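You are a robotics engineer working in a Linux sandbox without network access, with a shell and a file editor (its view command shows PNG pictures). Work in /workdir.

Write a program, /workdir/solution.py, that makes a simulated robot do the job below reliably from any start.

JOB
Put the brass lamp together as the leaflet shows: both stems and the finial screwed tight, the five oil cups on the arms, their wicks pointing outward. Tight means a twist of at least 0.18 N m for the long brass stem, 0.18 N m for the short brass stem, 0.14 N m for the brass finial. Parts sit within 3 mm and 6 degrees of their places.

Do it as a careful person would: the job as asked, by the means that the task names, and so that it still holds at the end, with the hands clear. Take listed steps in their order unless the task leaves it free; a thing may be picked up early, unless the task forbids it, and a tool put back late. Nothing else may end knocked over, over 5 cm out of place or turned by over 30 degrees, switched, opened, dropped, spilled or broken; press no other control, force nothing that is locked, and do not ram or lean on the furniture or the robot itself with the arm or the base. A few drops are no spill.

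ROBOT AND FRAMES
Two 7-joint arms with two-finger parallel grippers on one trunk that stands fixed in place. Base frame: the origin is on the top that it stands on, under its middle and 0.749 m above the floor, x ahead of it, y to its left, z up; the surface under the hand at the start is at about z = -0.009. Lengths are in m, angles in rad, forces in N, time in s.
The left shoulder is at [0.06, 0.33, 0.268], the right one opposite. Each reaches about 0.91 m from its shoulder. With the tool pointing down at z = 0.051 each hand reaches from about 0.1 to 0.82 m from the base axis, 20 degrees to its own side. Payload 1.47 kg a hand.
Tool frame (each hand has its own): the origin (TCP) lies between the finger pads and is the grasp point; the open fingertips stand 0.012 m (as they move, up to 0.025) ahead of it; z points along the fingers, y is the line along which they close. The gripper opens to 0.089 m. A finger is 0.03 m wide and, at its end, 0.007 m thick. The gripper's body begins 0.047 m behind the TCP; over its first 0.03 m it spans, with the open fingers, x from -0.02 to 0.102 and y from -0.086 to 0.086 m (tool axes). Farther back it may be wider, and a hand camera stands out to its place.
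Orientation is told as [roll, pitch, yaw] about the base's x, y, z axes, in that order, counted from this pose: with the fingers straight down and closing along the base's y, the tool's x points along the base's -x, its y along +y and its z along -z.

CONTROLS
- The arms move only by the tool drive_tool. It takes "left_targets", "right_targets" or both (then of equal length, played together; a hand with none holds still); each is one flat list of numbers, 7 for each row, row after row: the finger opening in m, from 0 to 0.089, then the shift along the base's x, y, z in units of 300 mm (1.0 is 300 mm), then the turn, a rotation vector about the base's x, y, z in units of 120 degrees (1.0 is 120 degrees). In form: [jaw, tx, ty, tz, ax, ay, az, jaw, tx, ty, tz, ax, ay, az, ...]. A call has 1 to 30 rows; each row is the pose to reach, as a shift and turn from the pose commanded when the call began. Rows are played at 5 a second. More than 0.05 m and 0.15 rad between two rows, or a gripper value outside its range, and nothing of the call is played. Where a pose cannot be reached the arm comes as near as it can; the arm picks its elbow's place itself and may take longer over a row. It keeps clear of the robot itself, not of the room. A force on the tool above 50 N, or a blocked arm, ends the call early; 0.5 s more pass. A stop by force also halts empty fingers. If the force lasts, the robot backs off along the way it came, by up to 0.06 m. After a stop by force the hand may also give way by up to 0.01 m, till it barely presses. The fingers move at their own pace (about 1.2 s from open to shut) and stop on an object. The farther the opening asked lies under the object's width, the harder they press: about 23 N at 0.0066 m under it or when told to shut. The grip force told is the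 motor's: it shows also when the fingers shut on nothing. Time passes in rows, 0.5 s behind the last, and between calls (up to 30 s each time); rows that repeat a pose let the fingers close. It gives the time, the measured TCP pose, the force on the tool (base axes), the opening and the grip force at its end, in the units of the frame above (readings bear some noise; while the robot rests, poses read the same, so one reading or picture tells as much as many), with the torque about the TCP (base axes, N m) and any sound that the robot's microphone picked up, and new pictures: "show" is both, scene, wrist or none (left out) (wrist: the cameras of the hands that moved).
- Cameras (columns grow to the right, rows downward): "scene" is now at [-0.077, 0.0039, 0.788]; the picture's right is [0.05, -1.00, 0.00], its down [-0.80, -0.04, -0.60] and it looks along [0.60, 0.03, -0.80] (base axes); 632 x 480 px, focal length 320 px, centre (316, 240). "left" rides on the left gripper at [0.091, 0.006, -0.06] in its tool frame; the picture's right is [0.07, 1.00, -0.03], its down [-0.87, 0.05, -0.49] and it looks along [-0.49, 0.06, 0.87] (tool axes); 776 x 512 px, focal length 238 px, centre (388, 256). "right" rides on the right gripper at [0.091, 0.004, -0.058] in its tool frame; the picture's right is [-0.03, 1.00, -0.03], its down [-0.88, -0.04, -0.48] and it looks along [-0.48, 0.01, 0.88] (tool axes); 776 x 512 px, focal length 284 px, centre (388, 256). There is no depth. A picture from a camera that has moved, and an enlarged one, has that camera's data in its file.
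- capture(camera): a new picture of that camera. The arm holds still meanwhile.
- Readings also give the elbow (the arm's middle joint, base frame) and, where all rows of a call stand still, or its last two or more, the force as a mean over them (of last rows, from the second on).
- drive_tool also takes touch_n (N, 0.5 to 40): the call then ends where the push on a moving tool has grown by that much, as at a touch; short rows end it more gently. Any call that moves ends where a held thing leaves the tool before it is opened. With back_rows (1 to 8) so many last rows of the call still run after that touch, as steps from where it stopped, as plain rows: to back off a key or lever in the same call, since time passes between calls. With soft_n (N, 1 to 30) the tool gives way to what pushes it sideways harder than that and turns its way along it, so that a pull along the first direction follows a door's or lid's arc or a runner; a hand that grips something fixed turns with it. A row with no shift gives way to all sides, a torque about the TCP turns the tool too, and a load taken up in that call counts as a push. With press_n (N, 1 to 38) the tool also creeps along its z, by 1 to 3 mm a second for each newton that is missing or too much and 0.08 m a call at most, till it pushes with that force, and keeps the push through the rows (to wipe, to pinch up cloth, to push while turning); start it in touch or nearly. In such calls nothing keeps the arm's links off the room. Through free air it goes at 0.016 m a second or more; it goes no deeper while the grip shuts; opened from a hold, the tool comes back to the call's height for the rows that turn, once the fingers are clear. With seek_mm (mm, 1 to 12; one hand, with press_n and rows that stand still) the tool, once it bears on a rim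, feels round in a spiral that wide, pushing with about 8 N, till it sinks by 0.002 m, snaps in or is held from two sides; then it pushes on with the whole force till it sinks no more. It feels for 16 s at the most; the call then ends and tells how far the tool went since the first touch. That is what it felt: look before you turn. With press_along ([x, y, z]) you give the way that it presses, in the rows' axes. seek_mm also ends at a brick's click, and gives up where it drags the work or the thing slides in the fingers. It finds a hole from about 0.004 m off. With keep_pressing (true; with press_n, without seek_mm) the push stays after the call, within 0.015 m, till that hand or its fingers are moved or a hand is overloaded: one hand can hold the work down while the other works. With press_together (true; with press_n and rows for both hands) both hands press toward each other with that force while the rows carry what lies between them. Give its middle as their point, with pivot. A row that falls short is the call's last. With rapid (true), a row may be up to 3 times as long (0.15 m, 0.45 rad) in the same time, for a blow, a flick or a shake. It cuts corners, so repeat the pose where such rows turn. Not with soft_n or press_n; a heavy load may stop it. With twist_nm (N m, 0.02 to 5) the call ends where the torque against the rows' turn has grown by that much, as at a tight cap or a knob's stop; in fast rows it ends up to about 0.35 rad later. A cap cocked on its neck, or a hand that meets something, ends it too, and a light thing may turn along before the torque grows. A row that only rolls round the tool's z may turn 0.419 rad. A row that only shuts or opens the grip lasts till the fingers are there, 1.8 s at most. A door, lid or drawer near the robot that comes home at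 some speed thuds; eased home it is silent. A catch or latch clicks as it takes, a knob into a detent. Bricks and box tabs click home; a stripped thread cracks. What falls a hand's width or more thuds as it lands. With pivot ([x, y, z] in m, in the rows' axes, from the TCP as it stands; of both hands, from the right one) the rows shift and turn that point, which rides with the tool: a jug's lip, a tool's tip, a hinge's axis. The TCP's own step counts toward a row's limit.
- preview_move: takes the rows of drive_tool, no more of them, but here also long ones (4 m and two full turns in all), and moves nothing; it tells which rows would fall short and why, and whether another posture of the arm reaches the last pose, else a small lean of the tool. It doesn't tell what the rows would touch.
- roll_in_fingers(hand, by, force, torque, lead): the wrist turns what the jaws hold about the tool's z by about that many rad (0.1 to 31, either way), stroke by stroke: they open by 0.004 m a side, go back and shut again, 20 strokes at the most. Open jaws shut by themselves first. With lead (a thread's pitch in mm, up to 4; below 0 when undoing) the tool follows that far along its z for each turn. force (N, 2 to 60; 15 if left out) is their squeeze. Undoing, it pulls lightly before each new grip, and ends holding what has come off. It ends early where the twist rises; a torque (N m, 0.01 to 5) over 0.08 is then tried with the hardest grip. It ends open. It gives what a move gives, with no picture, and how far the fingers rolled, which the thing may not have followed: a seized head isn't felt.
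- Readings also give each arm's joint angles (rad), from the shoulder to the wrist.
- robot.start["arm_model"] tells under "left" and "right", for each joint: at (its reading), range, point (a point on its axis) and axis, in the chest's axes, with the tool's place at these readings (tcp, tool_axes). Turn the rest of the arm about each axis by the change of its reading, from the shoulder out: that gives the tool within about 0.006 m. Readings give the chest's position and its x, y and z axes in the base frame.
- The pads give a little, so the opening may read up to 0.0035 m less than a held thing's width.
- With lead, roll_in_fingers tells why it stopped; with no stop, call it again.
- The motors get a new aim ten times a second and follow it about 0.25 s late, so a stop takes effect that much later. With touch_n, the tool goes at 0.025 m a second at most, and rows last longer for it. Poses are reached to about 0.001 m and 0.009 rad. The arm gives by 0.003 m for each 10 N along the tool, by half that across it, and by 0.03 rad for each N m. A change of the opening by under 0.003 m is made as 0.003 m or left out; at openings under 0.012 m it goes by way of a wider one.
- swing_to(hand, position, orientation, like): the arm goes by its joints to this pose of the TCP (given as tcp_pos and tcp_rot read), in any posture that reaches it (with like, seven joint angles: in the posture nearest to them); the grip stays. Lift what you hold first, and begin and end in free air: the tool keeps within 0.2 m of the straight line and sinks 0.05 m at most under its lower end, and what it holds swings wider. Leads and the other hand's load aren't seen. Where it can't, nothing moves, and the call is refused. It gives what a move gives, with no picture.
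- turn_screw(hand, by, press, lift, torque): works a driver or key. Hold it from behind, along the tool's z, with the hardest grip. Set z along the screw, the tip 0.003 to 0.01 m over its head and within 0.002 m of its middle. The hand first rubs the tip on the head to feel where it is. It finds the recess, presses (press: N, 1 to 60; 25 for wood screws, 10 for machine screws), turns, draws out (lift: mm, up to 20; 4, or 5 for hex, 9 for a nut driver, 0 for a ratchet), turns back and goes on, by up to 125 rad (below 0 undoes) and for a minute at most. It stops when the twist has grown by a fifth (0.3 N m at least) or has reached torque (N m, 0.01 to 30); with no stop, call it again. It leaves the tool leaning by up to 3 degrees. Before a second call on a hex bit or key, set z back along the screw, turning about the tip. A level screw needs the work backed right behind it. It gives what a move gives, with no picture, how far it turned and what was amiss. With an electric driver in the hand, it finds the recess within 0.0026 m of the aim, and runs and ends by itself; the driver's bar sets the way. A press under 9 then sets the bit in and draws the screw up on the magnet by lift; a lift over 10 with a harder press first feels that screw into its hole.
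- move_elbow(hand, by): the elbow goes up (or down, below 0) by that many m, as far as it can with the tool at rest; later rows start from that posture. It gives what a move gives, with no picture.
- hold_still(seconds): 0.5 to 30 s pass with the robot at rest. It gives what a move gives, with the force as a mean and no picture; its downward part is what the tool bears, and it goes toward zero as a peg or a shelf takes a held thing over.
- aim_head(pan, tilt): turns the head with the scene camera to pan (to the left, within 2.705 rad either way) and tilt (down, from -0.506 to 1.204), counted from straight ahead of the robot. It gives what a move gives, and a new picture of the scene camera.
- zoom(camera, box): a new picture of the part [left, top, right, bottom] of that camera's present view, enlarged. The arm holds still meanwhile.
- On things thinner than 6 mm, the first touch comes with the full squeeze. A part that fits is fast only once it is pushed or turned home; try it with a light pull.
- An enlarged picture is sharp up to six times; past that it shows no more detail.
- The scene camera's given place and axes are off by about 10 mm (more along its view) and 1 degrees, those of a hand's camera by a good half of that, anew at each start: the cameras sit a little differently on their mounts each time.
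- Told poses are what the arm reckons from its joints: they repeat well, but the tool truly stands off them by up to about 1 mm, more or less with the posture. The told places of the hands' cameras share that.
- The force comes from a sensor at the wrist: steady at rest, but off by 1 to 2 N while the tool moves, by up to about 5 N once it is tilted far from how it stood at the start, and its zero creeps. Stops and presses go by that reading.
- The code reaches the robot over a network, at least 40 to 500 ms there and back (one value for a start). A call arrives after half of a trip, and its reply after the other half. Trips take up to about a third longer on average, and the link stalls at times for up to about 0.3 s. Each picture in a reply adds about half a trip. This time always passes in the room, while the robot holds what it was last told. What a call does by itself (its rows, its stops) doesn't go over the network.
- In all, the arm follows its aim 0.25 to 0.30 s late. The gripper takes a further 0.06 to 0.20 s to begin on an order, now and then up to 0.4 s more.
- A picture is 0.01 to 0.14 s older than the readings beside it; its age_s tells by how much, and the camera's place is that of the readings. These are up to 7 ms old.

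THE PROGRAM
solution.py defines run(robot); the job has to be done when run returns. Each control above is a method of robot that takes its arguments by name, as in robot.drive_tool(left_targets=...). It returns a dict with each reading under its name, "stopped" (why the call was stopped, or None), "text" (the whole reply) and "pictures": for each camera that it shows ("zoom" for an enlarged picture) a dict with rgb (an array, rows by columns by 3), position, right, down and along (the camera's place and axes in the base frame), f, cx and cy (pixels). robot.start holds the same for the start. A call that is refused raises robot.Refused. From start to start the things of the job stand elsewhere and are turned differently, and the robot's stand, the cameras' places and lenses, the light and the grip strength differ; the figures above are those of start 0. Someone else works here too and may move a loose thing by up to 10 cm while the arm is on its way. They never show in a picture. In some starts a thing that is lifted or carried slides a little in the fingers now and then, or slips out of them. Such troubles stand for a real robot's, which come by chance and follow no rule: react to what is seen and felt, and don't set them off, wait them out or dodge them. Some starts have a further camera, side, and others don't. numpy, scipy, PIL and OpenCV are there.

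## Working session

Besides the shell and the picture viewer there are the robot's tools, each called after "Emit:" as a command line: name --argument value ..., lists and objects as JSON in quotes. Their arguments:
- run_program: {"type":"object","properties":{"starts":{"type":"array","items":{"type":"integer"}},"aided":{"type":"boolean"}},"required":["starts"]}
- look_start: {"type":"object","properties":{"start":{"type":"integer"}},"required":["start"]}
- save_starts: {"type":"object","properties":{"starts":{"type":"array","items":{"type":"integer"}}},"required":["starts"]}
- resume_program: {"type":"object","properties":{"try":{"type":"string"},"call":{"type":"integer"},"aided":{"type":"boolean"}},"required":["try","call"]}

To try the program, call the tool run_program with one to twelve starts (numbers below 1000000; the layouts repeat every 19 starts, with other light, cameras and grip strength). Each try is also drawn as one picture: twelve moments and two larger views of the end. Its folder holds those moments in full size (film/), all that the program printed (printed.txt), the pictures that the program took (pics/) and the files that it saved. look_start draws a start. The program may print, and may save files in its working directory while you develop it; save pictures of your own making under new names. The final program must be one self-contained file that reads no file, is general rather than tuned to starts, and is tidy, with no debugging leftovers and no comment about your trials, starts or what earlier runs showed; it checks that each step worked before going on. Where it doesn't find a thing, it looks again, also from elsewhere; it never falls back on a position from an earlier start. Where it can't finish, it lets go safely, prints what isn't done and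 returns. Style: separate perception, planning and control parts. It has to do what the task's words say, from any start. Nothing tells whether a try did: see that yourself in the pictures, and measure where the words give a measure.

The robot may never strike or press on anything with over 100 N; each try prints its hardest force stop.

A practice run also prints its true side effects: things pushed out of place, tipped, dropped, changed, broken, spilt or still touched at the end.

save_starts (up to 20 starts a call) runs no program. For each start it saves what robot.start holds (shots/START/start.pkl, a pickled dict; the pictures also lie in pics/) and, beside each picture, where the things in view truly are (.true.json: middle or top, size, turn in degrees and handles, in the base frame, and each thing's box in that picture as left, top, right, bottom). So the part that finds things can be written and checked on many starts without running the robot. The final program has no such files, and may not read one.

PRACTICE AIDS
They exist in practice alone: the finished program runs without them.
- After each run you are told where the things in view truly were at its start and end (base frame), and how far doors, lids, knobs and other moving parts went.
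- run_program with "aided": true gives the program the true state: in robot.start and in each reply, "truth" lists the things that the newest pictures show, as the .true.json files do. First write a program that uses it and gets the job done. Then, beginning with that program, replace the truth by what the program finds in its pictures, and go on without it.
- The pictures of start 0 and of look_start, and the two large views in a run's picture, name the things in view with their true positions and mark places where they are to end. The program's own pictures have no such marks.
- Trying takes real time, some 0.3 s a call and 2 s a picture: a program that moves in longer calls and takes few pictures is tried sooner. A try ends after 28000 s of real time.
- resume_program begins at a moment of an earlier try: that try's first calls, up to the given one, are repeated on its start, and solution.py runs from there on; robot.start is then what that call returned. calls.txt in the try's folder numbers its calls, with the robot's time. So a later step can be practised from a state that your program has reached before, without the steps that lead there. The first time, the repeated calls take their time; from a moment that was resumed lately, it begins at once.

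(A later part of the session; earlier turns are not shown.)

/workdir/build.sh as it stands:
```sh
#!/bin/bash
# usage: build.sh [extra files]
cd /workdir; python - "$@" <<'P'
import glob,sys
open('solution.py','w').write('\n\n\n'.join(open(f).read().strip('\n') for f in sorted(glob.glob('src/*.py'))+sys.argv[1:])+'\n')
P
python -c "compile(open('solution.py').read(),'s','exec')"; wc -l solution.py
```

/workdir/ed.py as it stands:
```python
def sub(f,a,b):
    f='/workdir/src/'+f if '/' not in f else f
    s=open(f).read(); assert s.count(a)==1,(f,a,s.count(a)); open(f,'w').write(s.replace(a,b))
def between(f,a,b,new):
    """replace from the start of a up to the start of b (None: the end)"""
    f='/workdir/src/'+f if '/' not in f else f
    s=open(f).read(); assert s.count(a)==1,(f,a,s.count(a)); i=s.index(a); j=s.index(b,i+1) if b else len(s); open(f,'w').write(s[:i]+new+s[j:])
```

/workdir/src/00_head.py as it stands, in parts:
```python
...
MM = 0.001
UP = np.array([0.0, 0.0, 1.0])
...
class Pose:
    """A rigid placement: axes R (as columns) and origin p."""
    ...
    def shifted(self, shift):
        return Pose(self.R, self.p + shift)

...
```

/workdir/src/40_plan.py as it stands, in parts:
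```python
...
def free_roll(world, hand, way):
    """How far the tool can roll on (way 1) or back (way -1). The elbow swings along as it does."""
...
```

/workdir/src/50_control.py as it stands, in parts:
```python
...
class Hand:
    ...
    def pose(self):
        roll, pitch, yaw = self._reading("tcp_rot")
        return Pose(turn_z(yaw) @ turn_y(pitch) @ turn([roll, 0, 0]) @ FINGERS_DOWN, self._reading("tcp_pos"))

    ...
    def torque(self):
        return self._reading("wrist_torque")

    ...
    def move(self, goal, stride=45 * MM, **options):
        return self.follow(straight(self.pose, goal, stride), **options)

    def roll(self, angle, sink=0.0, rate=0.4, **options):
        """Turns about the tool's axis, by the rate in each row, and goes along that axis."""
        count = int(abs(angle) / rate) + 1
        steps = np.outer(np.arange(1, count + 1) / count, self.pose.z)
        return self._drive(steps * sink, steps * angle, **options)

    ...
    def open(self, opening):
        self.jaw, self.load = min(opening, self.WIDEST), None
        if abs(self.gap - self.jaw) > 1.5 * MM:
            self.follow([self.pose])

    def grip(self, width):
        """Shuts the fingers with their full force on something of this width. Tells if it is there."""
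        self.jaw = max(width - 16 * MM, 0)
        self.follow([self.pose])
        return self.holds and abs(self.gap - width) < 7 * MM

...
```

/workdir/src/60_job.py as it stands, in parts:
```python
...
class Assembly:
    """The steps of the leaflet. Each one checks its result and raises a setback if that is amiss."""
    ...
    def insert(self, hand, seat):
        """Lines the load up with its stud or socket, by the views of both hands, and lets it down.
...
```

```bash
cd /workdir && grep -h " tight " runs/0{28,29,30}_start*/notes.txt | sed -E 's/ +/ /g' | awk '{ $1="";$2="";$3=""; print }' | sed -E 's/p\[[^]]* ([0-9.]+) ?\]/z\1/' | cut -c1-170 | awk 'NR%3!=0' | head -64; ls runs | sed 's/_.*//' | uniq -c | tr '\n' ' '
```

```text
   r z83.1 F[-3.2 -3.7 13.6] g27.9/28 twists=[0.04 0.08 0.1 0.15 0.18 0.24 0.29 0.35 0.4 ]
   r z143.7 F[-3. -3.4 14.9] g26.0/28 twists=[0.28 0.28 0.28 0.33 0.23 0.27]
   r z105.7 F[-4.4 -3.7 13.6] g30.8/28 twists=[0. 0.07 0.1 0.19 0.29 0.31 0.3 0.42 0.41]
   r z170.2 F[-5.7 -4.6 15.7] g28.4/27 twists=[0.25 0.19 0.35 0.42]
   l z105.8 F[-4.5 2.4 14.1] g30.8/28 twists=[0.07 0.15 0.27 0.39 0.46]
   l z172. F[-6. 2. 14.9] g28.0/28 twists=[0.03 0.03 0.03 0.06 0.11 0.16 0.19 0.26 0.29 0.34 0.4 ]
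   l z104.8 F[-6.6 3.5 15.6] g31.2/28 twists=[0.01 0.06 0.14 0.21 0.13 0.35 0.38]
   r z171.1 F[-6.1 -6.7 14.3] g28.1/28 twists=[0.16 0.2 0.25 0.3 0.35 0.39]
   r z86.4 F[-5.5 -3.2 15. ] g28.0/28 twists=[0.13 0.22 0.39 0.47]
   r z147. F[-3.5 -2.3 14.4] g25.5/28 twists=[0.04 0.2 0.33 0.33]
   r z98.4 F[-4.8 -4.6 14.8] g30.4/28 twists=[0.2 0.28 0.34 0.34]
   r z162.8 F[-5.4 -4.3 14.4] g27.9/28 twists=[0.17 0.21 0.27 0.3 0.29 0.33 0.36]
   r z89.8 F[-3.1 -3.1 14.7] g28.8/27 twists=[0.13 0.22 0.11 0.29 0.34 0.39]
   r z150.4 F[-4.7 -3.2 15.4] g26.0/27 twists=[0.04 0.03 0.04 0.05 0.07 0.1 0.14 0.15 0.21 0.21 0.22 0.23 0.24 0.26 0.33 0.3 ]
   r z107.4 F[-5.3 -2. 15. ] g30.9/26 twists=[ 0.03 -0.03 0.06 0.13 0.26 0.33 0.38]
   r z173.2 F[-6.9 -5.3 14.3] g28.3/27 twists=[0.26 0.3 0.35 0.37]
   r z104.9 F[-3.7 -1.3 12. ] g31.3/28 twists=[0.04 0.15 0.04 0.15 0.22 0.22 0.4 0.42]
   l z170.7 F[-6.1 2.5 15.6] g28.3/28 twists=[0.02 0.03 0.09 0.14 0.22 0.24 0.3 0.32 0.37 0.43]
   r z99.7 F[-2.7 -5.6 14.3] g30.7/25 twists=[0.03 0.14 0.18 0.19 0.28 0.29 0.38 0.34]
   r z164.8 F[-3.6 -3.2 14. ] g27.5/25 twists=[0.04 0.04 0.07 0.13 0.18 0.25 0.24 0.32 0.31 0.31 0.42]
   l z103. F[-5. 0.7 13.9] g31.2/28 twists=[0.27 0.18 0.28 0.5 0.52]
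   l z169.2 F[-4.8 3.5 16. ] g28.9/28 twists=[0.24 0.27 0.37 0.38]
   r z105.9 F[-5.3 -4.7 14.4] g30.8/28 twists=[0.25 0.32 0.41 0.46]
   l z170.9 F[-7.5 3.7 13.6] g28.3/28 twists=[0.04 0.04 0.04 0.04 0.03 0.05 0.16 0.22 0.23 0.32 0.4 0.41]
   l z105.4 F[-4.3 2.1 14.2] g31.6/28 twists=[0.06 0.15 0.19 0.23 0.37 0.18 0.4 ]
   l z171.3 F[-7.1 3.4 14.2] g28.3/28 twists=[0.13 0.19 0.23 0.26 0.34 0.41]
   r z86.3 F[-6.3 -4.2 15.1] g28.1/24 twists=[0.21 0.28 0.34 0.39]
   r z146.7 F[-4.2 -3.4 15.3] g25.7/24 twists=[0.17 0.23 0.25 0.3 0.35 0.37]
   r z107.2 F[-5.1 -3.5 13.6] g30.8/27 twists=[0.03 0.04 0.07 0.15 0.25 0.31 0.38 0.45]
   r z173.1 F[-6.6 -3.8 14.8] g28.1/27 twists=[0.15 0.19 0.25 0.34 0.38]
   r z98.8 F[-6.4 -4.9 15.1] g29.5/28 twists=[0.03 0.18 0.27 0.35 0.38]
   r z162.2 F[-3.6 -2.7 13.2] g27.2/28 twists=[0.24 0.29 0.33 0.3 0.3 0.44]
   r z107.8 F[-3.3 0.8 13.8] g31.2/22 twists=[0.06 0.14 0.24 0.08 0.19 0.33 0.37]
   r z173.7 F[-4.9 -3.9 15.6] g27.9/22 twists=[0.01 0.04 0.07 0.07 0.14 0.16 0.15 0.22 0.22 0.22 0.17 0.19 0.2 0.29 0.29 0.26]
   l z107.7 F[-5.7 0.7 14.9] g31.1/28 twists=[0.24 0.27 0.3 0.4 0.37]
   l z173.7 F[-5.3 3.3 14.9] g28.3/28 twists=[0.24 0.28 0.32 0.35 0.35]
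   r z104.3 F[-2.3 1.1 15. ] g30.8/24 twists=[ 0.02 0.02 0.02 0.03 0.04 0.03 0.03 0.04 0.04 -0.04 0.03 0.04 0.04 0.03 0.03 0.04 0.03 0.04 -0.02 0.03 0.05 0.09 0.18 0.18 0
   r z170.2 F[-7. -5.3 15.1] g28.4/24 twists=[0.23 0.25 0.32 0.37 0.33]
   r z86.2 F[-1.2 -1.4 13.8] g28.5/28 twists=[0.08 0.07 0.16 0.19 0.15 0.24 0.37 0.31 0.44]
   r z146.7 F[-4.5 -2.5 14.5] g25.9/28 twists=[0.24 0.03 0.2 0.31 0.33 0.37]
   r z101.5 F[ 0.2 -1. 15.9] g30.5/28 twists=[0.03 0.04 0.03 0.07 0.12 0.21 0.19 0.19 0.13 0.25 0.25 0.26 0.21 0.14 0.28 0.37 0.5 ]
   l z166.8 F[-5.4 2.9 13.2] g27.5/28 twists=[0.03 0.04 0.07 0.1 0.12 0.21 0.21 0.28 0.35 0.29 0.44]
   r z90.1 F[-2.8 -1.8 14.4] g29.6/28 twists=[0.21 0.3 0.39 0.41]
   l z152.9 F[-4.9 2.1 15. ] g26.2/28 twists=[0.23 0.21 0.13 0.35 0.39]
   l z105.1 F[ 0.1 -1.7 16.1] g30.8/23 twists=[0.02 0.03 0.05 0.14 0.08 0.3 0.37 0.45]
   l z170.9 F[-9. 2.4 14.7] g28.0/23 twists=[0.29 0.37 0.37]
   r z100.2 F[-2.7 -3.6 14.9] g30.4/28 twists=[0.03 0.05 0.11 0.15 0.26 0.3 0.14 0.39 0.28 0.41]
   r z165.1 F[-3.9 -4.3 15.6] g27.6/28 twists=[0.03 0.03 0.03 0.06 0.08 0.13 0.16 0.22 0.25 0.3 0.35 0.38]
   l z105.3 F[-4.8 2.2 14.4] g31.1/28 twists=[0.12 0.2 0.3 0.2 0.41 0.49]
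   l z171.3 F[-8.9 3.3 16.2] g28.0/27 twists=[0.06 0.13 0.16 0.16 0.25 0.33 0.4 ]
   l z103. F[-3. 3.4 14.9] g31.2/21 twists=[0.05 0.12 0.16 0.1 0.32 0.39 0.43]
   l z169.1 F[-4.9 2.5 14.6] g28.1/21 twists=[0.2 0.23 0.24 0.29 0.38 0.41]
   l z105. F[-3.9 2.9 14.7] g31.3/28 twists=[-0.01 0.03 0.03 0.06 0.12 0.19 0.19 0.26 0.33 0.37]
   l z171.1 F[-7.2 3.4 14.8] g28.1/28 twists=[0.33 0.28 0.34]
   l z105.1 F[-5.9 2. 15.8] g31.2/23 twists=[0.03 0.03 0.06 0.17 0.15 0.3 0.38 0.44]
   l z170.8 F[-7.5 3.1 13.6] g28.8/22 twists=[0.33 0.34]
   r z87.1 F[-0.1 1.6 13.3] g28.4/24 twists=[0.01 0.03 0.03 0.06 0.11 0.17 0.24 0.16 0.27 0.32 0.05 0.39 0.4 ]
   r z147.6 F[-5.2 -2.5 13.8] g25.6/24 twists=[0.11 0.22 0.3 0.33 0.34]
   r z106.7 F[-3.3 -4.7 15.2] g31.2/27 twists=[ 0.03 0.06 0.04 -0.19 0.29 0.26 0.3 0.27 0.4 0.46]
   r z172.7 F[-4.3 -1.5 14.5] g28.3/28 twists=[0.05 0.1 0.1 0.12 0.15 0.18 0.14 0.24 0.18 0.19 0.26 0.3 0.34 0.35]
      1 002       3 003       1 006       1 007       1 008       1 009       1 010       1 011       1 012       1 013       1 014       1 015       9 016       3 017       6 018       4 019       4 020       1 021       4 022       6 023       9 024       1 025       2 026       3 027      12 028      12 029       6 030 
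```

```bash
cd /workdir && cat > exp/stress.py <<'E'
import re
def note(*a,**k): pass
def run(robot):
    np.set_printoptions(precision=2,suppress=True,linewidth=250)
    job=Assembly(robot); h=job.hands[1]; width=h.gap-10*MM; top=h.pose.p.copy()
    def series(name,n,**press):
        stops=[]; T=[]; F=[]
        for i in range(n):
            s=h.roll(np.radians(2)*(1 if (i//10)%2==0 else -1),**press)
            if s: stops.append((i,re.findall(r'at (\d+) N',s)))
            T.append(h.torque[2]); F.append(h.force)
        F=np.array(F); print(name,'stops',stops,'T',np.percentile(T,[0,10,50,90,100]),'Fz',np.percentile(F[:,2],[0,10,50,90,100]),'p',(h.pose.p*1e3).round(1))
    h.grip(width); h.roll(-0.6); h.open(width+10*MM); h.roll(0.6); h.grip(width); h.roll(-0.4)
    series('pads',100)
    for name,press in (('keep15',dict(press_n=15,keep_pressing=True)),('keep7',dict(press_n=7,keep_pressing=True))):
        h.open(width+10*MM); h.move(Pose(h.pose.R,top+MM*UP)); h.move(h.pose.shifted(-10*MM*UP),1.3*MM,touch_n=3); h.grip(width)
        series(name,140,**press)
    h.open(width+10*MM); h.move(Pose(h.pose.R,top+MM*UP))
E
./build.sh exp/stress.py
```

```text
2290 solution.py
```

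Emit:
resume_program --try "030_start83" --call 139 --aided true

```text
start 83: the program ran to its end; ended at 601 s after 398 calls; force stops 0; side effects: brass stem long is still touched; picture: runs/031_start83/film.png
truly, at the start (base frame, m): brass lamp foot middle [0.584, 0.039, 0.027], turned 93.0 degrees; brass drip dish middle [0.464, -0.284, 0.006], turned -54.0 degrees; brass collar middle [0.578, -0.292, 0.003], turned -6.0 degrees; brass arm wheel middle [0.541, 0.398, 0.006], turned 131.0 degrees; brass oil cup middle [0.642, 0.223, 0.014], turned -84.0 degrees; brass oil cup middle [0.588, 0.251, 0.014], turned -84.0 degrees; brass oil cup middle [0.54, 0.212, 0.014], turned -84.0 degrees; brass oil cup middle [0.485, 0.241, 0.014], turned -84.0 degrees; brass oil cup middle [0.404, 0.225, 0.006], turned 144.0 degrees; long brass stem middle [0.382, -0.083, 0.007], turned -17.0 degrees; short brass stem middle [0.535, -0.175, 0.009], turned 26.0 degrees; brass finial middle [0.592, -0.067, 0.004], turned 32.0 degrees; red cup tray middle [0.531, 0.303, 0.002], turned 96.0 degrees; red stem tray middle [0.519, -0.264, 0.0], turned 87.0 degrees; brass lamp leaflet middle [0.192, -0.063, 0.125], turned 92.0 degrees; teal t-shirt middle [0.246, 0.559, 0.024], its own corners (two of the hem, then the upper outer ends) [[0.239, 0.638, -0.006], [0.25, 0.567, -0.006], [0.149, 0.508, -0.006], [0.321, 0.616, -0.006]], the middle of its top edge [0.225, 0.475, -0.003], 20% lying open
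truly, at the end (base frame, m): brass lamp foot middle [0.587, 0.04, 0.027], turned 81.0 degrees; brass drip dish middle [0.588, 0.04, 0.041], turned 118.0 degrees; brass collar middle [0.578, -0.292, 0.003], turned -6.0 degrees; brass arm wheel middle [0.541, 0.398, 0.006], turned 131.0 degrees; brass oil cup middle [0.642, 0.223, 0.014], turned -84.0 degrees; brass oil cup middle [0.588, 0.251, 0.014], turned -84.0 degrees; brass oil cup middle [0.54, 0.212, 0.014], turned -84.0 degrees; brass oil cup middle [0.485, 0.241, 0.014], turned -84.0 degrees; brass oil cup middle [0.404, 0.225, 0.006], turned 144.0 degrees; long brass stem middle [0.587, 0.04, 0.092], turned -113.0 degrees; short brass stem middle [0.535, -0.175, 0.009], turned 10.0 degrees; brass finial middle [0.592, -0.067, 0.004], turned 32.0 degrees; red cup tray middle [0.531, 0.303, 0.002], turned 96.0 degrees; red stem tray middle [0.519, -0.264, 0.0], turned 87.0 degrees; brass lamp leaflet middle [0.192, -0.063, 0.125], turned 92.0 degrees
pads stops [] T [-0.04 -0.04  0.    0.03  0.03] Fz [-0.2  0.   0.4  0.8  1.1] p [584.6  38.5  93.2]
keep15 stops [] T [-0.05 -0.04 -0.01  0.03  0.03] Fz [10.4 14.1 15.  15.6 16.1] p [587.7  41.1  87.4]
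keep7 stops [] T [-0.06 -0.04 -0.01  0.02  0.03] Fz [5.2 6.2 6.7 8.1 8.7] p [585.4  39.6  87.3]
```

```bash
cd /workdir && cat > exp/stress.py <<'E'
import re
def note(*a,**k): pass
def run(robot):
    np.set_printoptions(precision=2,suppress=True,linewidth=250)
    job=Assembly(robot); h=job.hands[1]; width=h.gap-10*MM; top=h.pose.p.copy(); w0=h.wrist
    def series(name,n,lim,**press):
        stops=[]; T=[]
        for i in range(n):
            s=h.roll(np.radians(2),**press)
            if s: stops.append((i,re.findall(r'at (\d+) N',s),h.force))
            T.append(h.torque[2]-free)
            if (np.array(T)>lim).sum()>1: break
        print(name,stops,(np.array(T)*100).round().astype(int),(h.pose.p*1e3).round(1))
    free=h.torque[2]
    for i in range(3):
        h.grip(width); series('pads',22,0.4); h.roll(-0.3); h.open(width+10*MM); h.roll(w0-h.wrist)
    for name,press,n in (('keep15',dict(press_n=15,keep_pressing=True),12),('keep7',dict(press_n=7,keep_pressing=True),8)):
      for i in range(n):
        h.move(h.pose.shifted(2*MM*UP)); h.move(h.pose.shifted(-10*MM*UP),1.3*MM,touch_n=3); h.grip(width)
        series(name,22,0.32,**press); h.roll(-0.35,**press); h.open(width+10*MM); h.move(h.pose.shifted(2*MM*UP)); h.roll(w0-h.wrist)
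    h.open(width+10*MM); h.move(Pose(h.pose.R,top+MM*UP))
E
./build.sh exp/stress.py
```

```text
2293 solution.py
```

Emit:
resume_program --try "030_start83" --call 139 --aided true

```text
start 83: the program ran to its end; ended at 826 s after 619 calls; force stops 0; side effects: none; picture: runs/032_start83/film.png
truly, at the start (base frame, m): brass lamp foot middle [0.584, 0.039, 0.027], turned 93.0 degrees; brass drip dish middle [0.464, -0.284, 0.006], turned -54.0 degrees; brass collar middle [0.578, -0.292, 0.003], turned -6.0 degrees; brass arm wheel middle [0.541, 0.398, 0.006], turned 131.0 degrees; brass oil cup middle [0.642, 0.223, 0.014], turned -84.0 degrees; brass oil cup middle [0.588, 0.251, 0.014], turned -84.0 degrees; brass oil cup middle [0.54, 0.212, 0.014], turned -84.0 degrees; brass oil cup middle [0.485, 0.241, 0.014], turned -84.0 degrees; brass oil cup middle [0.404, 0.225, 0.006], turned 144.0 degrees; long brass stem middle [0.382, -0.083, 0.007], turned -17.0 degrees; short brass stem middle [0.535, -0.175, 0.009], turned 26.0 degrees; brass finial middle [0.592, -0.067, 0.004], turned 32.0 degrees; red cup tray middle [0.531, 0.303, 0.002], turned 96.0 degrees; red stem tray middle [0.519, -0.264, 0.0], turned 87.0 degrees; brass lamp leaflet middle [0.192, -0.063, 0.125], turned 92.0 degrees; teal t-shirt middle [0.246, 0.559, 0.024], its own corners (two of the hem, then the upper outer ends) [[0.239, 0.638, -0.006], [0.25, 0.567, -0.006], [0.149, 0.508, -0.006], [0.321, 0.616, -0.006]], the middle of its top edge [0.225, 0.475, -0.003], 20% lying open
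truly, at the end (base frame, m): brass lamp foot middle [0.624, 0.035, 0.027], turned -12.0 degrees; brass drip dish middle [0.625, 0.034, 0.041], turned 25.0 degrees; brass collar middle [0.578, -0.292, 0.003], turned -6.0 degrees; brass arm wheel middle [0.541, 0.398, 0.006], turned 131.0 degrees; brass oil cup middle [0.642, 0.223, 0.014], turned -84.0 degrees; brass oil cup middle [0.588, 0.251, 0.014], turned -84.0 degrees; brass oil cup middle [0.54, 0.212, 0.014], turned -84.0 degrees; brass oil cup middle [0.485, 0.241, 0.014], turned -84.0 degrees; brass oil cup middle [0.404, 0.225, 0.006], turned 144.0 degrees; long brass stem middle [0.624, 0.035, 0.092], turned 136.0 degrees; short brass stem middle [0.535, -0.175, 0.009], turned 10.0 degrees; brass finial middle [0.592, -0.067, 0.004], turned 32.0 degrees; red cup tray middle [0.531, 0.303, 0.002], turned 96.0 degrees; red stem tray middle [0.519, -0.264, 0.0], turned 87.0 degrees; brass lamp leaflet middle [0.192, -0.063, 0.125], turned 92.0 degrees
pads [] [ 3  3 -2  2  7 10 16 25 28 28 26 25 19 14 -1  2 11  7 18 20 18 19] [584.1  39.1  93.1]
pads [] [26 27 28 24 22 25 21 21 24 20 21 21 27 24 27 24 28 23 23 27 26 24] [584.2  38.6  92.8]
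pads [] [15 23 20 28 27 27 27 24 27 27 28 26 27 24 25 25 29 28 28 28 25 28] [583.9  38.9  92.9]
keep15 [] [ 7 12 16  0 21 30 42  9 40] [587.7  39.6  87.2]
keep15 [] [ 1  3  3  6  4 17 25 31 30 31 32 38 44] [591.   41.6  87. ]
keep15 [] [ 3  4  4  3  3  3  8 13 21 29 33 20 37] [592.6  42.5  86.9]
keep15 [] [ 3  3  3  2  3  2  2  4  8 11 21 23 33 31 21 36] [592.8  43.4  87.2]
keep15 [] [ 3  1  2  2  1 -1  2  2  1  3 -1 13 18 18 26 30 39 42] [593.1  44.4  87.1]
keep15 [] [ 2  0  2  2  1  1  1  1  0  1  2  1  6 10 18 24 31  8 11 37 43] [594.4  44.1  87. ]
keep15 [] [ 1 -1 -1 -2 -4  0 -3 -1  1 -4 -1 -2 -4  2  1  6 13 21 25 34 29 33] [593.5  45.4  87.1]
keep15 [] [ 2  0  0 -1 -1 -5  1  1 -2 -1  3  2  3  1  1  4 -1  0 -1  7 12 20] [596.1  43.6  86.8]
keep15 [] [ 0  0 -5 -1 -1  1 -1 -1  1 -2 -3 -3 -1  4 -2  1 -1  3  2  5 11  9] [599.7  42.1  87.6]
keep15 [] [-1 -1 -2 -4 -2  0 -1 -5 -2  1  0 -1  0  0  2 -1  2  3  2  0  4  4] [603.   41.1  87.5]
keep15 [] [-7 -3 -3 -1 -2 -1 -1 -2 -5 -4 -1 -3  2  2 -1  3  1  2 -1  0  2  3] [602.9  43.3  87.9]
keep15 [] [-1 -2 -2 -2 -1 -1 -2 -4  1  0 -3  0  3  4  3  3 -2  3  3 -1 -1  1] [605.   42.2  87.8]
keep7 [] [-3 -4 -7 -3 -1 -3 -1 -4 -3 -2  4  3  3  4  4  4  1 -1  3  5  3  4] [602.8  42.9  88.3]
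keep7 [] [ 1 -2 -1 -2  0  1 -2  0  2  4  6  4  5  4  3  4  3  3  3  6  4  5] [604.4  42.1  88.7]
keep7 [] [-2 -4 -5 -2 -2 -1  2  0 -2 -3  5  4  5  5  4  4  3  4  3  1  5  4] [603.8  42.7  88.1]
keep7 [] [ 1 -1  0  2  1  2  4  1  1 -1  5  5  5  2  3  3  6  5  4  4  5  3] [605.5  41.5  88.6]
keep7 [] [ 1 -3  1  1  0  1  2  2  3  5  3  5  5  6  4  2  3  5  4  5  5  4] [607.   39.9  88.2]
keep7 [] [-3 -4 -3 -3 -4  0  1 -3 -3  1 -2  1  3  5  1  3  4  4  2  4  3  4] [607.6  39.5  88.6]
keep7 [] [-4 -6 -4 -3 -1 -1 -3 -5  1  3  4  5  4  5  5  4  3  3  3  4  5  5] [608.4  39.8  88.6]
keep7 [] [ 1  1  2  1  3 -2  4  1  2  3  7  7  3  6  3  8  7  5  7  7  5  5] [611.9  38.5  88. ]
```

```bash
cd /workdir && grep -h " tight " runs/0{28,29,30}_start*/notes.txt | sed -E 's/ +/ /g' | awk '{ $1="";$2="";$3=""; print }' | sed -E 's/p\[[^]]* ([0-9.]+) ?\]/z\1/; s/F\[[^]]*\]//; s/0\.//g' | cut -c1-150 | awk 'NR%3==0'; cat exp/undo.py
```

```text
   r z206.3  g24.4/28 twists=[18 21 19 28 26]
   r z233.5  g26.5/28 twists=[13 12 08 07 03 05 12 18 23 21 26 34]
   l z233.6  g27.2/28 twists=[07 08 07 09 1 11 11 13 16 15 17 18 21 21 21 22]
   r z234.2  g27.6/28 twists=[07 08 09 11 15 16 16 19 17 22 23 23 22]
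   r z209.1  g24.8/28 twists=[01 02 04 06 07 07 1 11 13 15 16 18 17 18 2 21 2 ]
   l z226.3  g26.4/28 twists=[14 15 14 17 14 11 11 08 07 03 05 14 18 19 24 2 23]
   l z215.3  g25.3/27 twists=[18 2 2 22 22 21]
   r z235.1  g27.3/27 twists=[18 22 22 22 3 31]
   l z235.1  g27.3/28 twists=[13 14 18 19 18 15 14 11 08 06 11 17 19 21]
   r z228.8  g26.7/26 twists=[05 07 1 13 12 15 15 17 18 22 23 22 2 ]
   l z233.4  g27.6/28 twists=[22 24 22 22 21 32]
   l z235.  g27.2/28 twists=[22 22 21 23 33 34]
   l z234.  g27.7/28 twists=[17 17 19 19 2 22]
   r z206.8  g24.8/23 twists=[09 1 01 09 19 19 24 23 24 24]
   r z236.3  g26.7/27 twists=[12 15 15 18 2 22 22 24 22]
   r z225.7  g26.5/28 twists=[18 18 22 22 23 23]
   r z236.4  g27.2/22 twists=[1 12 15 18 19 18 2 2 18]
   r z236.8  g27.2/28 twists=[22 21 29 34]
   r z233.5  g27.3/24 twists=[08 1 11 12 13 18 17 17 19 23 24]
   r z208.4  g25.3/28 twists=[16 13 12 09 08 1 09 1 19 22 23 29 32]
   l z237  g26.7/28 twists=[05 06 07 08 1 12 13 14 18 16 18 18 21 2 22]
   l z217.4  g25.5/28 twists=[16 16 18 18 2 21 23 21]
   l z234.  g27.2/23 twists=[18 14 15 12 11 08 07 05 02 01 12 18 25 25 24 25]
   r z23  g26.8/28 twists=[21 24 25 2 21 23]
   l z233.8  g27.2/28 twists=[22 2 2 25 35 34]
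   l z233.4  g27.1/21 twists=[02 04 05 07 08 08 07 09 09 11 13 14 19 2 19 21 23 24]
   l z234.2  g27.1/28 twists=[15 15 18 19 19 22 2 2 ]
   l z233.9  g27.6/23 twists=[15 18 2 19 21 22 21]
   l z219  g24.8/24 twists=[12 12 17 16 18 19 19 24 21]
   r z236.8  g27.6/28 twists=[24 2 23 22 24 27]
_t=Assembly.tighten
def _yaws(hand,names):
    hand.other.look()
    return [[t['yaw'] for t in _TRUTH if n in t['name']][0] for n in names]
def _tt(s,hand,seat,width):
    names=['foot',_KEY[seat.name]]
    say('UNDO before',seat.name,_yaws(hand,names))
    ok=_t(s,hand,seat,width)
    hand.open(width+10*MM); hand.move(hand.pose.shifted(4*MM*UP*(seat.name!='finial')))
    say('UNDO after',ok,_yaws(hand,names))
    hand.link.call('hold_still',seconds=1); free=hand.torque; f0=hand.force
    hand.grip(width); out=[]
    for i in range(22):
        hand.roll(-0.0175,rate=.02); out.append((hand.torque-free)[2])
        if i%4==3: say('UNDO',i,_yaws(hand,names),hand.force)
    say('UNDO torques',np.round(out,3).tolist())
    hand.open(width+10*MM)
    ok=_t(s,hand,seat,width)
    say('UNDO again',ok,_yaws(hand,names))
    if seat.name=='finial': s.done=True
    return ok
Assembly.tighten=_tt
```

```bash
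cd /workdir && cat > tmp/e47.py <<'E'
import sys; sys.path.insert(0,'.')
from ed import *
between('60_job.py','    def tighten(','    # ---- the whole job','''    def wring(self, hand, seat, width, palm):
        """Turns the part on in small steps. Gives the twist that the resting wrist felt at least twice,
        as a multiple of what makes the part tight."""
        hand.roll(np.clip(free_roll(self.world, hand, 1) - 1.5, free_roll(self.world, hand, -1), 0))
        free, press, shares = hand.torque, {}, np.zeros(0)
        if palm:
            hand.move(hand.pose.shifted(-10 * MM * UP), 1.3 * MM, touch_n=3)
            press = {"press_n": 12, "keep_pressing": True}
        hand.grip(width)
        while len(shares) < 30 and (shares > 1.8).sum() < 2 and (shares > 1.3).sum() < (3 if palm else 6):
            hand.roll(np.radians(2), **press)
            shares = np.append(shares, (hand.torque - free)[2] / seat.twist)
        note("tight", hand, twists=shares * seat.twist / 1e3, palm=str(palm))
        hand.open(width + 10 * MM)
        return np.sort(shares)[-2]

    def tighten(self, hand, seat, width):
        """Tells whether the part could be turned well past tight. If a stem slips between the pads or
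        takes the foot along too soon, the palm presses on its stud as well."""
        return (self.wring(hand, seat, width, palm=False) > 1.3
                or self.wring(hand, seat, width, palm=seat.name != "finial") > 1.2)

''')
E
python tmp/e47.py; ./build.sh exp/dbg.py exp/undo.py
```

```text
2341 solution.py
```

Emit:
run_program --starts '[83,76,102,73]' --aided true

```text
start 83: the program ran to its end; ended at 777 s after 560 calls; force stops 0; side effects: none; picture: runs/033_start83/film.png
truly, at the start (base frame, m): brass lamp foot middle [0.584, 0.039, 0.027], turned 93.0 degrees; brass drip dish middle [0.464, -0.284, 0.006], turned -54.0 degrees; brass collar middle [0.578, -0.292, 0.003], turned -6.0 degrees; brass arm wheel middle [0.541, 0.398, 0.006], turned 131.0 degrees; brass oil cup middle [0.642, 0.223, 0.014], turned -84.0 degrees; brass oil cup middle [0.588, 0.251, 0.014], turned -84.0 degrees; brass oil cup middle [0.54, 0.212, 0.014], turned -84.0 degrees; brass oil cup middle [0.485, 0.241, 0.014], turned -84.0 degrees; brass oil cup middle [0.404, 0.225, 0.006], turned 144.0 degrees; long brass stem middle [0.382, -0.083, 0.007], turned -17.0 degrees; short brass stem middle [0.535, -0.175, 0.009], turned 26.0 degrees; brass finial middle [0.592, -0.067, 0.004], turned 32.0 degrees; red cup tray middle [0.531, 0.303, 0.002], turned 96.0 degrees; red stem tray middle [0.519, -0.264, 0.0], turned 87.0 degrees; brass lamp leaflet middle [0.192, -0.063, 0.125], turned 92.0 degrees; teal t-shirt middle [0.246, 0.559, 0.024], its own corners (two of the hem, then the upper outer ends) [[0.239, 0.638, -0.006], [0.25, 0.567, -0.006], [0.149, 0.508, -0.006], [0.321, 0.616, -0.006]], the middle of its top edge [0.225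, 0.475, -0.003], 20% lying open
truly, at the end (base frame, m): brass lamp foot middle [0.582, 0.038, 0.027], turned 54.0 degrees; brass drip dish middle [0.581, 0.038, 0.041], turned 99.0 degrees; brass collar middle [0.582, 0.039, 0.115], turned -23.0 degrees; brass arm wheel middle [0.577, 0.037, 0.173], turned 106.0 degrees; brass oil cup middle [0.642, 0.223, 0.014], turned -84.0 degrees; brass oil cup middle [0.588, 0.251, 0.014], turned -84.0 degrees; brass oil cup middle [0.54, 0.213, 0.014], turned -84.0 degrees; brass oil cup middle [0.485, 0.241, 0.014], turned -84.0 degrees; brass oil cup middle [0.404, 0.226, 0.006], turned 144.0 degrees; long brass stem middle [0.582, 0.038, 0.092], turned 143.0 degrees; short brass stem middle [0.582, 0.038, 0.157], turned 130.0 degrees; brass finial middle [0.582, 0.038, 0.208], turned 173.0 degrees; red cup tray middle [0.531, 0.303, 0.002], turned 96.0 degrees; red stem tray middle [0.52, -0.263, 0.0], turned 87.0 degrees; teal t-shirt middle [0.246, 0.559, 0.024], its own corners (two of the hem, then the upper outer ends) [[0.239, 0.638, -0.006], [0.25, 0.567, -0.006], [0.149, 0.508, -0.006], [0.321, 0.616, -0.006]], the middle of its top edge [0.225, 0.475, -0.003], 20% lying open
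The lamp is put together.

start 76: the program ran to its end; ended at 823 s after 541 calls; force stops 0; side effects: none; picture: runs/033_start76/film.png
truly, at the start (base frame, m): brass lamp foot middle [0.546, 0.081, 0.026], turned -154.0 degrees; brass drip dish middle [0.568, -0.218, 0.004], turned 85.0 degrees; brass collar middle [0.693, -0.181, 0.001], turned -13.0 degrees; brass arm wheel middle [0.599, 0.385, 0.003], turned 79.0 degrees; brass oil cup middle [0.675, 0.24, 0.013], turned -97.0 degrees; brass oil cup middle [0.627, 0.28, 0.013], turned -93.0 degrees; brass oil cup middle [0.572, 0.253, 0.013], turned -97.0 degrees; brass oil cup middle [0.524, 0.293, 0.013], turned -97.0 degrees; brass oil cup middle [0.4, 0.264, -0.002], turned 86.0 degrees; long brass stem middle [0.472, -0.063, 0.006], turned -19.0 degrees; short brass stem middle [0.532, -0.121, 0.007], turned -167.0 degrees; brass finial middle [0.69, -0.064, 0.007], turned -17.0 degrees; brass lamp leaflet middle [0.254, 0.036, 0.123], turned 89.0 degrees; red cup tray middle [0.583, 0.343, 0.0], turned 83.0 degrees; red stem tray middle [0.608, -0.189, -0.002], turned 108.0 degrees; teal t-shirt middle [0.279, 0.585, 0.023], its own corners (two of the hem, then the upper outer ends) [[0.268, 0.664, -0.008], [0.283, 0.593, -0.008], [0.185, 0.528, -0.008], [0.351, 0.646, -0.008]], the middle of its top edge [0.264, 0.5, -0.004], 20% lying open
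truly, at the end (base frame, m): brass lamp foot middle [0.547, 0.08, 0.026], turned -176.0 degrees; brass drip dish middle [0.548, 0.08, 0.04], turned 63.0 degrees; brass collar middle [0.547, 0.08, 0.115], turned -25.0 degrees; brass arm wheel middle [0.543, 0.082, 0.173], turned 63.0 degrees; brass oil cup middle [0.675, 0.24, 0.013], turned -97.0 degrees; brass oil cup middle [0.627, 0.28, 0.013], turned -93.0 degrees; brass oil cup middle [0.572, 0.253, 0.013], turned -97.0 degrees; brass oil cup middle [0.524, 0.293, 0.013], turned -97.0 degrees; brass oil cup middle [0.4, 0.264, -0.002], turned 86.0 degrees; long brass stem middle [0.547, 0.08, 0.091], turned 67.0 degrees; short brass stem middle [0.547, 0.08, 0.157], turned 63.0 degrees; brass finial middle [0.547, 0.08, 0.209], turned -135.0 degrees; red cup tray middle [0.583, 0.343, 0.0], turned 83.0 degrees; red stem tray middle [0.608, -0.188, -0.002], turned 108.0 degrees; teal t-shirt middle [0.279, 0.585, 0.023], its own corners (two of the hem, then the upper outer ends) [[0.268, 0.664, -0.008], [0.283, 0.593, -0.008], [0.185, 0.528, -0.008], [0.351, 0.646, -0.008]], the middle of its top edge [0.264, 0.5, -0.004], 20% lying open
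The lamp is put together.

start 102: the program ran to its end; ended at 736 s after 550 calls; force stops 0; side effects: none; picture: runs/033_start102/film.png
truly, at the start (base frame, m): brass lamp foot middle [0.584, 0.039, 0.027], turned 93.0 degrees; brass drip dish middle [0.464, -0.284, 0.006], turned -54.0 degrees; brass collar middle [0.578, -0.292, 0.003], turned -6.0 degrees; brass arm wheel middle [0.541, 0.398, 0.006], turned 131.0 degrees; brass oil cup middle [0.642, 0.223, 0.014], turned -84.0 degrees; brass oil cup middle [0.588, 0.251, 0.014], turned -84.0 degrees; brass oil cup middle [0.54, 0.212, 0.014], turned -84.0 degrees; brass oil cup middle [0.485, 0.241, 0.014], turned -84.0 degrees; brass oil cup middle [0.404, 0.225, 0.006], turned 144.0 degrees; long brass stem middle [0.382, -0.083, 0.007], turned -17.0 degrees; short brass stem middle [0.535, -0.175, 0.009], turned 26.0 degrees; brass finial middle [0.592, -0.067, 0.004], turned 32.0 degrees; red cup tray middle [0.531, 0.303, 0.002], turned 96.0 degrees; brass lamp leaflet middle [0.192, -0.063, 0.125], turned 92.0 degrees; teal t-shirt middle [0.246, 0.559, 0.024], its own corners (two of the hem, then the upper outer ends) [[0.239, 0.638, -0.006], [0.25, 0.567, -0.006], [0.149, 0.508, -0.006], [0.321, 0.616, -0.006]], the middle of its top edge [0.225, 0.475, -0.003], 20% lying open; red stem tray middle [0.519, -0.264, 0.0], turned 87.0 degrees
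truly, at the end (base frame, m): brass lamp foot middle [0.584, 0.04, 0.027], turned 49.0 degrees; brass drip dish middle [0.584, 0.04, 0.041], turned 82.0 degrees; brass collar middle [0.584, 0.04, 0.115], turned 158.0 degrees; brass arm wheel middle [0.579, 0.037, 0.173], turned 117.0 degrees; brass oil cup middle [0.642, 0.223, 0.014], turned -84.0 degrees; brass oil cup middle [0.588, 0.251, 0.014], turned -84.0 degrees; brass oil cup middle [0.54, 0.212, 0.014], turned -84.0 degrees; brass oil cup middle [0.485, 0.241, 0.014], turned -84.0 degrees; brass oil cup middle [0.404, 0.225, 0.006], turned 144.0 degrees; long brass stem middle [0.584, 0.04, 0.092], turned 141.0 degrees; short brass stem middle [0.584, 0.04, 0.157], turned 132.0 degrees; brass finial middle [0.584, 0.04, 0.208], turned 176.0 degrees; red cup tray middle [0.531, 0.303, 0.002], turned 96.0 degrees; red stem tray middle [0.519, -0.263, 0.0], turned 87.0 degrees; teal t-shirt middle [0.246, 0.559, 0.024], its own corners (two of the hem, then the upper outer ends) [[0.239, 0.638, -0.006], [0.25, 0.567, -0.006], [0.149, 0.508, -0.006], [0.321, 0.616, -0.006]], the middle of its top edge [0.225, 0.475, -0.003], 20% lying open
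The lamp is put together.

start 73: the program ran to its end; ended at 732 s after 516 calls; force stops 0; side effects: none; picture: runs/033_start73/film.png
truly, at the start (base frame, m): brass lamp foot middle [0.603, -0.005, 0.038], turned -8.0 degrees; brass drip dish middle [0.421, -0.372, 0.014], turned 35.0 degrees; brass collar middle [0.554, -0.342, 0.011], turned -120.0 degrees; brass arm wheel middle [0.52, 0.33, 0.013], turned -121.0 degrees; brass oil cup middle [0.647, 0.191, 0.023], turned -91.0 degrees; brass oil cup middle [0.592, 0.229, 0.023], turned -93.0 degrees; brass oil cup middle [0.534, 0.193, 0.023], turned -91.0 degrees; brass oil cup middle [0.478, 0.232, 0.023], turned -91.0 degrees; brass oil cup middle [0.401, 0.236, 0.02], turned 33.0 degrees; long brass stem middle [0.472, -0.113, 0.016], turned -4.0 degrees; short brass stem middle [0.588, -0.276, 0.017], turned -101.0 degrees; brass finial middle [0.556, -0.136, 0.012], turned -79.0 degrees; brass lamp leaflet middle [0.2, -0.04, 0.132], turned 88.0 degrees; red cup tray middle [0.536, 0.293, 0.01], turned 89.0 degrees; red stem tray middle [0.493, -0.308, 0.007], turned 92.0 degrees; teal t-shirt middle [0.314, 0.562, 0.031], its own corners (two of the hem, then the upper outer ends) [[0.316, 0.641, 0.001], [0.319, 0.569, 0.001], [0.212, 0.52, 0.0], [0.395, 0.611, 0.0]], the middle of its top edge [0.285, 0.48, 0.004], 20% lying open
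truly, at the end (base frame, m): brass lamp foot middle [0.603, -0.005, 0.038], turned -11.0 degrees; brass drip dish middle [0.603, -0.005, 0.053], turned -12.0 degrees; brass collar middle [0.603, -0.005, 0.135], turned 116.0 degrees; brass arm wheel middle [0.605, -0.011, 0.199], turned -164.0 degrees; brass oil cup middle [0.647, 0.191, 0.023], turned -91.0 degrees; brass oil cup middle [0.592, 0.229, 0.023], turned -93.0 degrees; brass oil cup middle [0.534, 0.193, 0.023], turned -91.0 degrees; brass oil cup middle [0.478, 0.232, 0.023], turned -91.0 degrees; brass oil cup middle [0.401, 0.236, 0.02], turned 33.0 degrees; long brass stem middle [0.603, -0.005, 0.109], turned 136.0 degrees; short brass stem middle [0.603, -0.005, 0.181], turned 147.0 degrees; brass finial middle [0.603, -0.005, 0.237], turned -167.0 degrees; red stem tray middle [0.493, -0.308, 0.007], turned 92.0 degrees; red cup tray middle [0.536, 0.293, 0.01], turned 89.0 degrees; teal t-shirt middle [0.314, 0.562, 0.031], its own corners (two of the hem, then the upper outer ends) [[0.316, 0.641, 0.001], [0.319, 0.569, 0.001], [0.212, 0.52, 0.0], [0.395, 0.611, 0.0]], the middle of its top edge [0.285, 0.48, 0.004], 20% lying open
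The lamp is put together.
```

```bash
cd /workdir && for s in 83 76 102 73; do echo == $s; grep -E "UNDO (torques|before|after|again)| tight " runs/033_start$s/notes.txt | python -c "
import sys,re
for l in sys.stdin:
    if 'twists' in l: print('  T',re.search(r'g[0-9.]+/\d+',l)[0],[round(float(x)*100) for x in re.search(r'twists=\[(.*)\]',l)[1].split()],'PALM' if 'True' in l else '')
    elif 'torques' in l: print('  U',[round(-x*100) for x in eval(l.split('torques')[1])])
    elif 'before' in l: print(l.strip())
" | sed 's/,//g'; done
```

```text
== 83
UNDO before long stem [83.0 -163.0]
  T g28.4/24 [3 1 0 1 6 11 -3 0 11 18 25 25 23 29 26 24 27] 
  U [23 22 16 12 10 6 5 -4 3 1 3 2 3 1 2 1 3 0 3 3 3 2]
  T g28.4/24 [3 3 3 3 3 3 2 2 3 3 2 2 6 10 18 25 27 22 21 24 29 29 26] 
UNDO before short stem [61.0 150.0]
  T g25.6/24 [15 20 25 22 27 28 27 27 31] 
  U [6 8 10 10 12 16 25 25 24 23 25 25 25 23 23 22 18 18 15 16 12 13]
  T g26.0/24 [8 9 12 15 17 22 20 23 27 24 25 26 22 22 18 15 16 14 10 10 8 6 1 6 10 22 21 24 18 21] 
UNDO before finial [58.0 -171.0]
  T g24.8/24 [14 10 8 14 8 9 10 10 9 8 20 21 21 22 21 22] 
  U [16 18 18 19 20 20 18 18 17 16 12 12 9 10 10 8 7 7 5 6 3 4]
  T g24.8/24 [5 8 9 12 6 9 7 9 13 14 18 19 20 22 24 26 26] 
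== 76
UNDO before long stem [-161.0 91.0]
  T g28.8/28 [21 28 25 27 25 31 27] 
  U [24 29 27 24 19 18 13 9 2 4 0 2 2 3 2 -3 3 3 3 -1 -1 3]
  T g28.5/28 [-2 0 0 2 0 3 4 14 20 24 27 28 16 11 28 30 28] 
UNDO before short stem [-172.0 85.0]
  T g25.6/28 [20 18 17 9 11 9 9 8 5 7 21 23 29 31 28 31 31 29] 
  U [8 8 12 26 25 26 23 22 17 19 12 14 14 12 8 9 6 7 5 4 3 2]
  T g25.9/28 [3 4 8 11 15 19 15 14 13 11 10 8 6 5 9 20 23 30 29 33 31 36] 
UNDO before finial [-176.0 -129.0]
  T g25.3/28 [15 11 11 7 6 10 9 10 21 21 21 25 31 32] 
  U [13 20 23 20 21 20 21 18 21 18 21 20 19 18 16 17 18 15 18 15 17 14]
  T g25.3/28 [8 9 5 10 15 18 17 19 22 23 21 21 27] 
== 102
UNDO before long stem [78.0 -176.0]
  T g28.4/24 [0 6 1 4 8 6 2 10 16 21 24 25 27 25 27 22 23 27] 
  U [28 27 22 21 14 15 2 3 3 2 -1 -2 2 1 0 1 1 3 0 3 3 1]
  T g28.1/24 [3 3 3 3 3 3 0 -1 3 7 11 20 16 25 24 28 26 19 28 28] 
UNDO before short stem [59.0 158.0]
  T g25.9/24 [13 20 23 24 25 25 24 24 23 21 21 16 15 14 12 8 7 5 6 6 10 15 21 26] 
  U [8 8 10 11 15 18 18 22 22 24 23 21 19 18 18 12 14 13 11 9 6 6]
  T g25.7/24 [8 8 10 14 17 14 20 10 15 16 17 14 26 24 22 21 22 21 19 18 15 12 13 11 10 9 2 4 3 10] 
UNDO before finial [49.0 -151.0]
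  T g24.8/24 [9 9 12 13 14 15 15 16 21 17 21 19 21 21 20] 
  U [15 14 17 16 15 14 14 13 14 11 12 8 10 8 6 7 6 5 5 3 3 1]
  T g24.8/24 [3 4 6 7 11 11 15 15 17 21 15 22 30 27] 
== 73
UNDO before long stem [-10.0 149.0]
  T g31.2/22 [5 2 16 25 30 33 35] 
  U [20 25 24 28 28 28 14 9 8 8 2 3 -3 -2 3 -3 -3 4 2 -1 -2 3]
  T g31.2/22 [-1 0 2 -1 1 9 18 26 28 34 34] 
UNDO before short stem [-11.0 175.0]
  T g28.9/22 [1 -1 0 1 2 4 7 7 8 17 20 20 22 25 28 25 22 20 14 17 17 13 10 9 7 5 8 9 10 15] 
  U [20 17 18 19 20 19 18 19 20 19 22 19 21 19 18 17 16 17 18 17 15 12]
  T g28.3/22 [15 12 11 9 8 8 9 9 11 23 23 20 16 18 17 21 21 19 16 17 14 11 10 8 5 3 -1 6 17 28] 
  T g27.9/22 [8 10 24 29 32] PALM
UNDO before finial [-11.0 -158.0]
  T g27.2/22 [20 22 19 26 22 23] 
  U [9 9 10 9 14 14 20 17 19 16 16 14 14 14 13 12 10 8 8 6 4 3]
  T g27.2/22 [5 8 11 13 14 17 20 21 22 22 25 20] 
```

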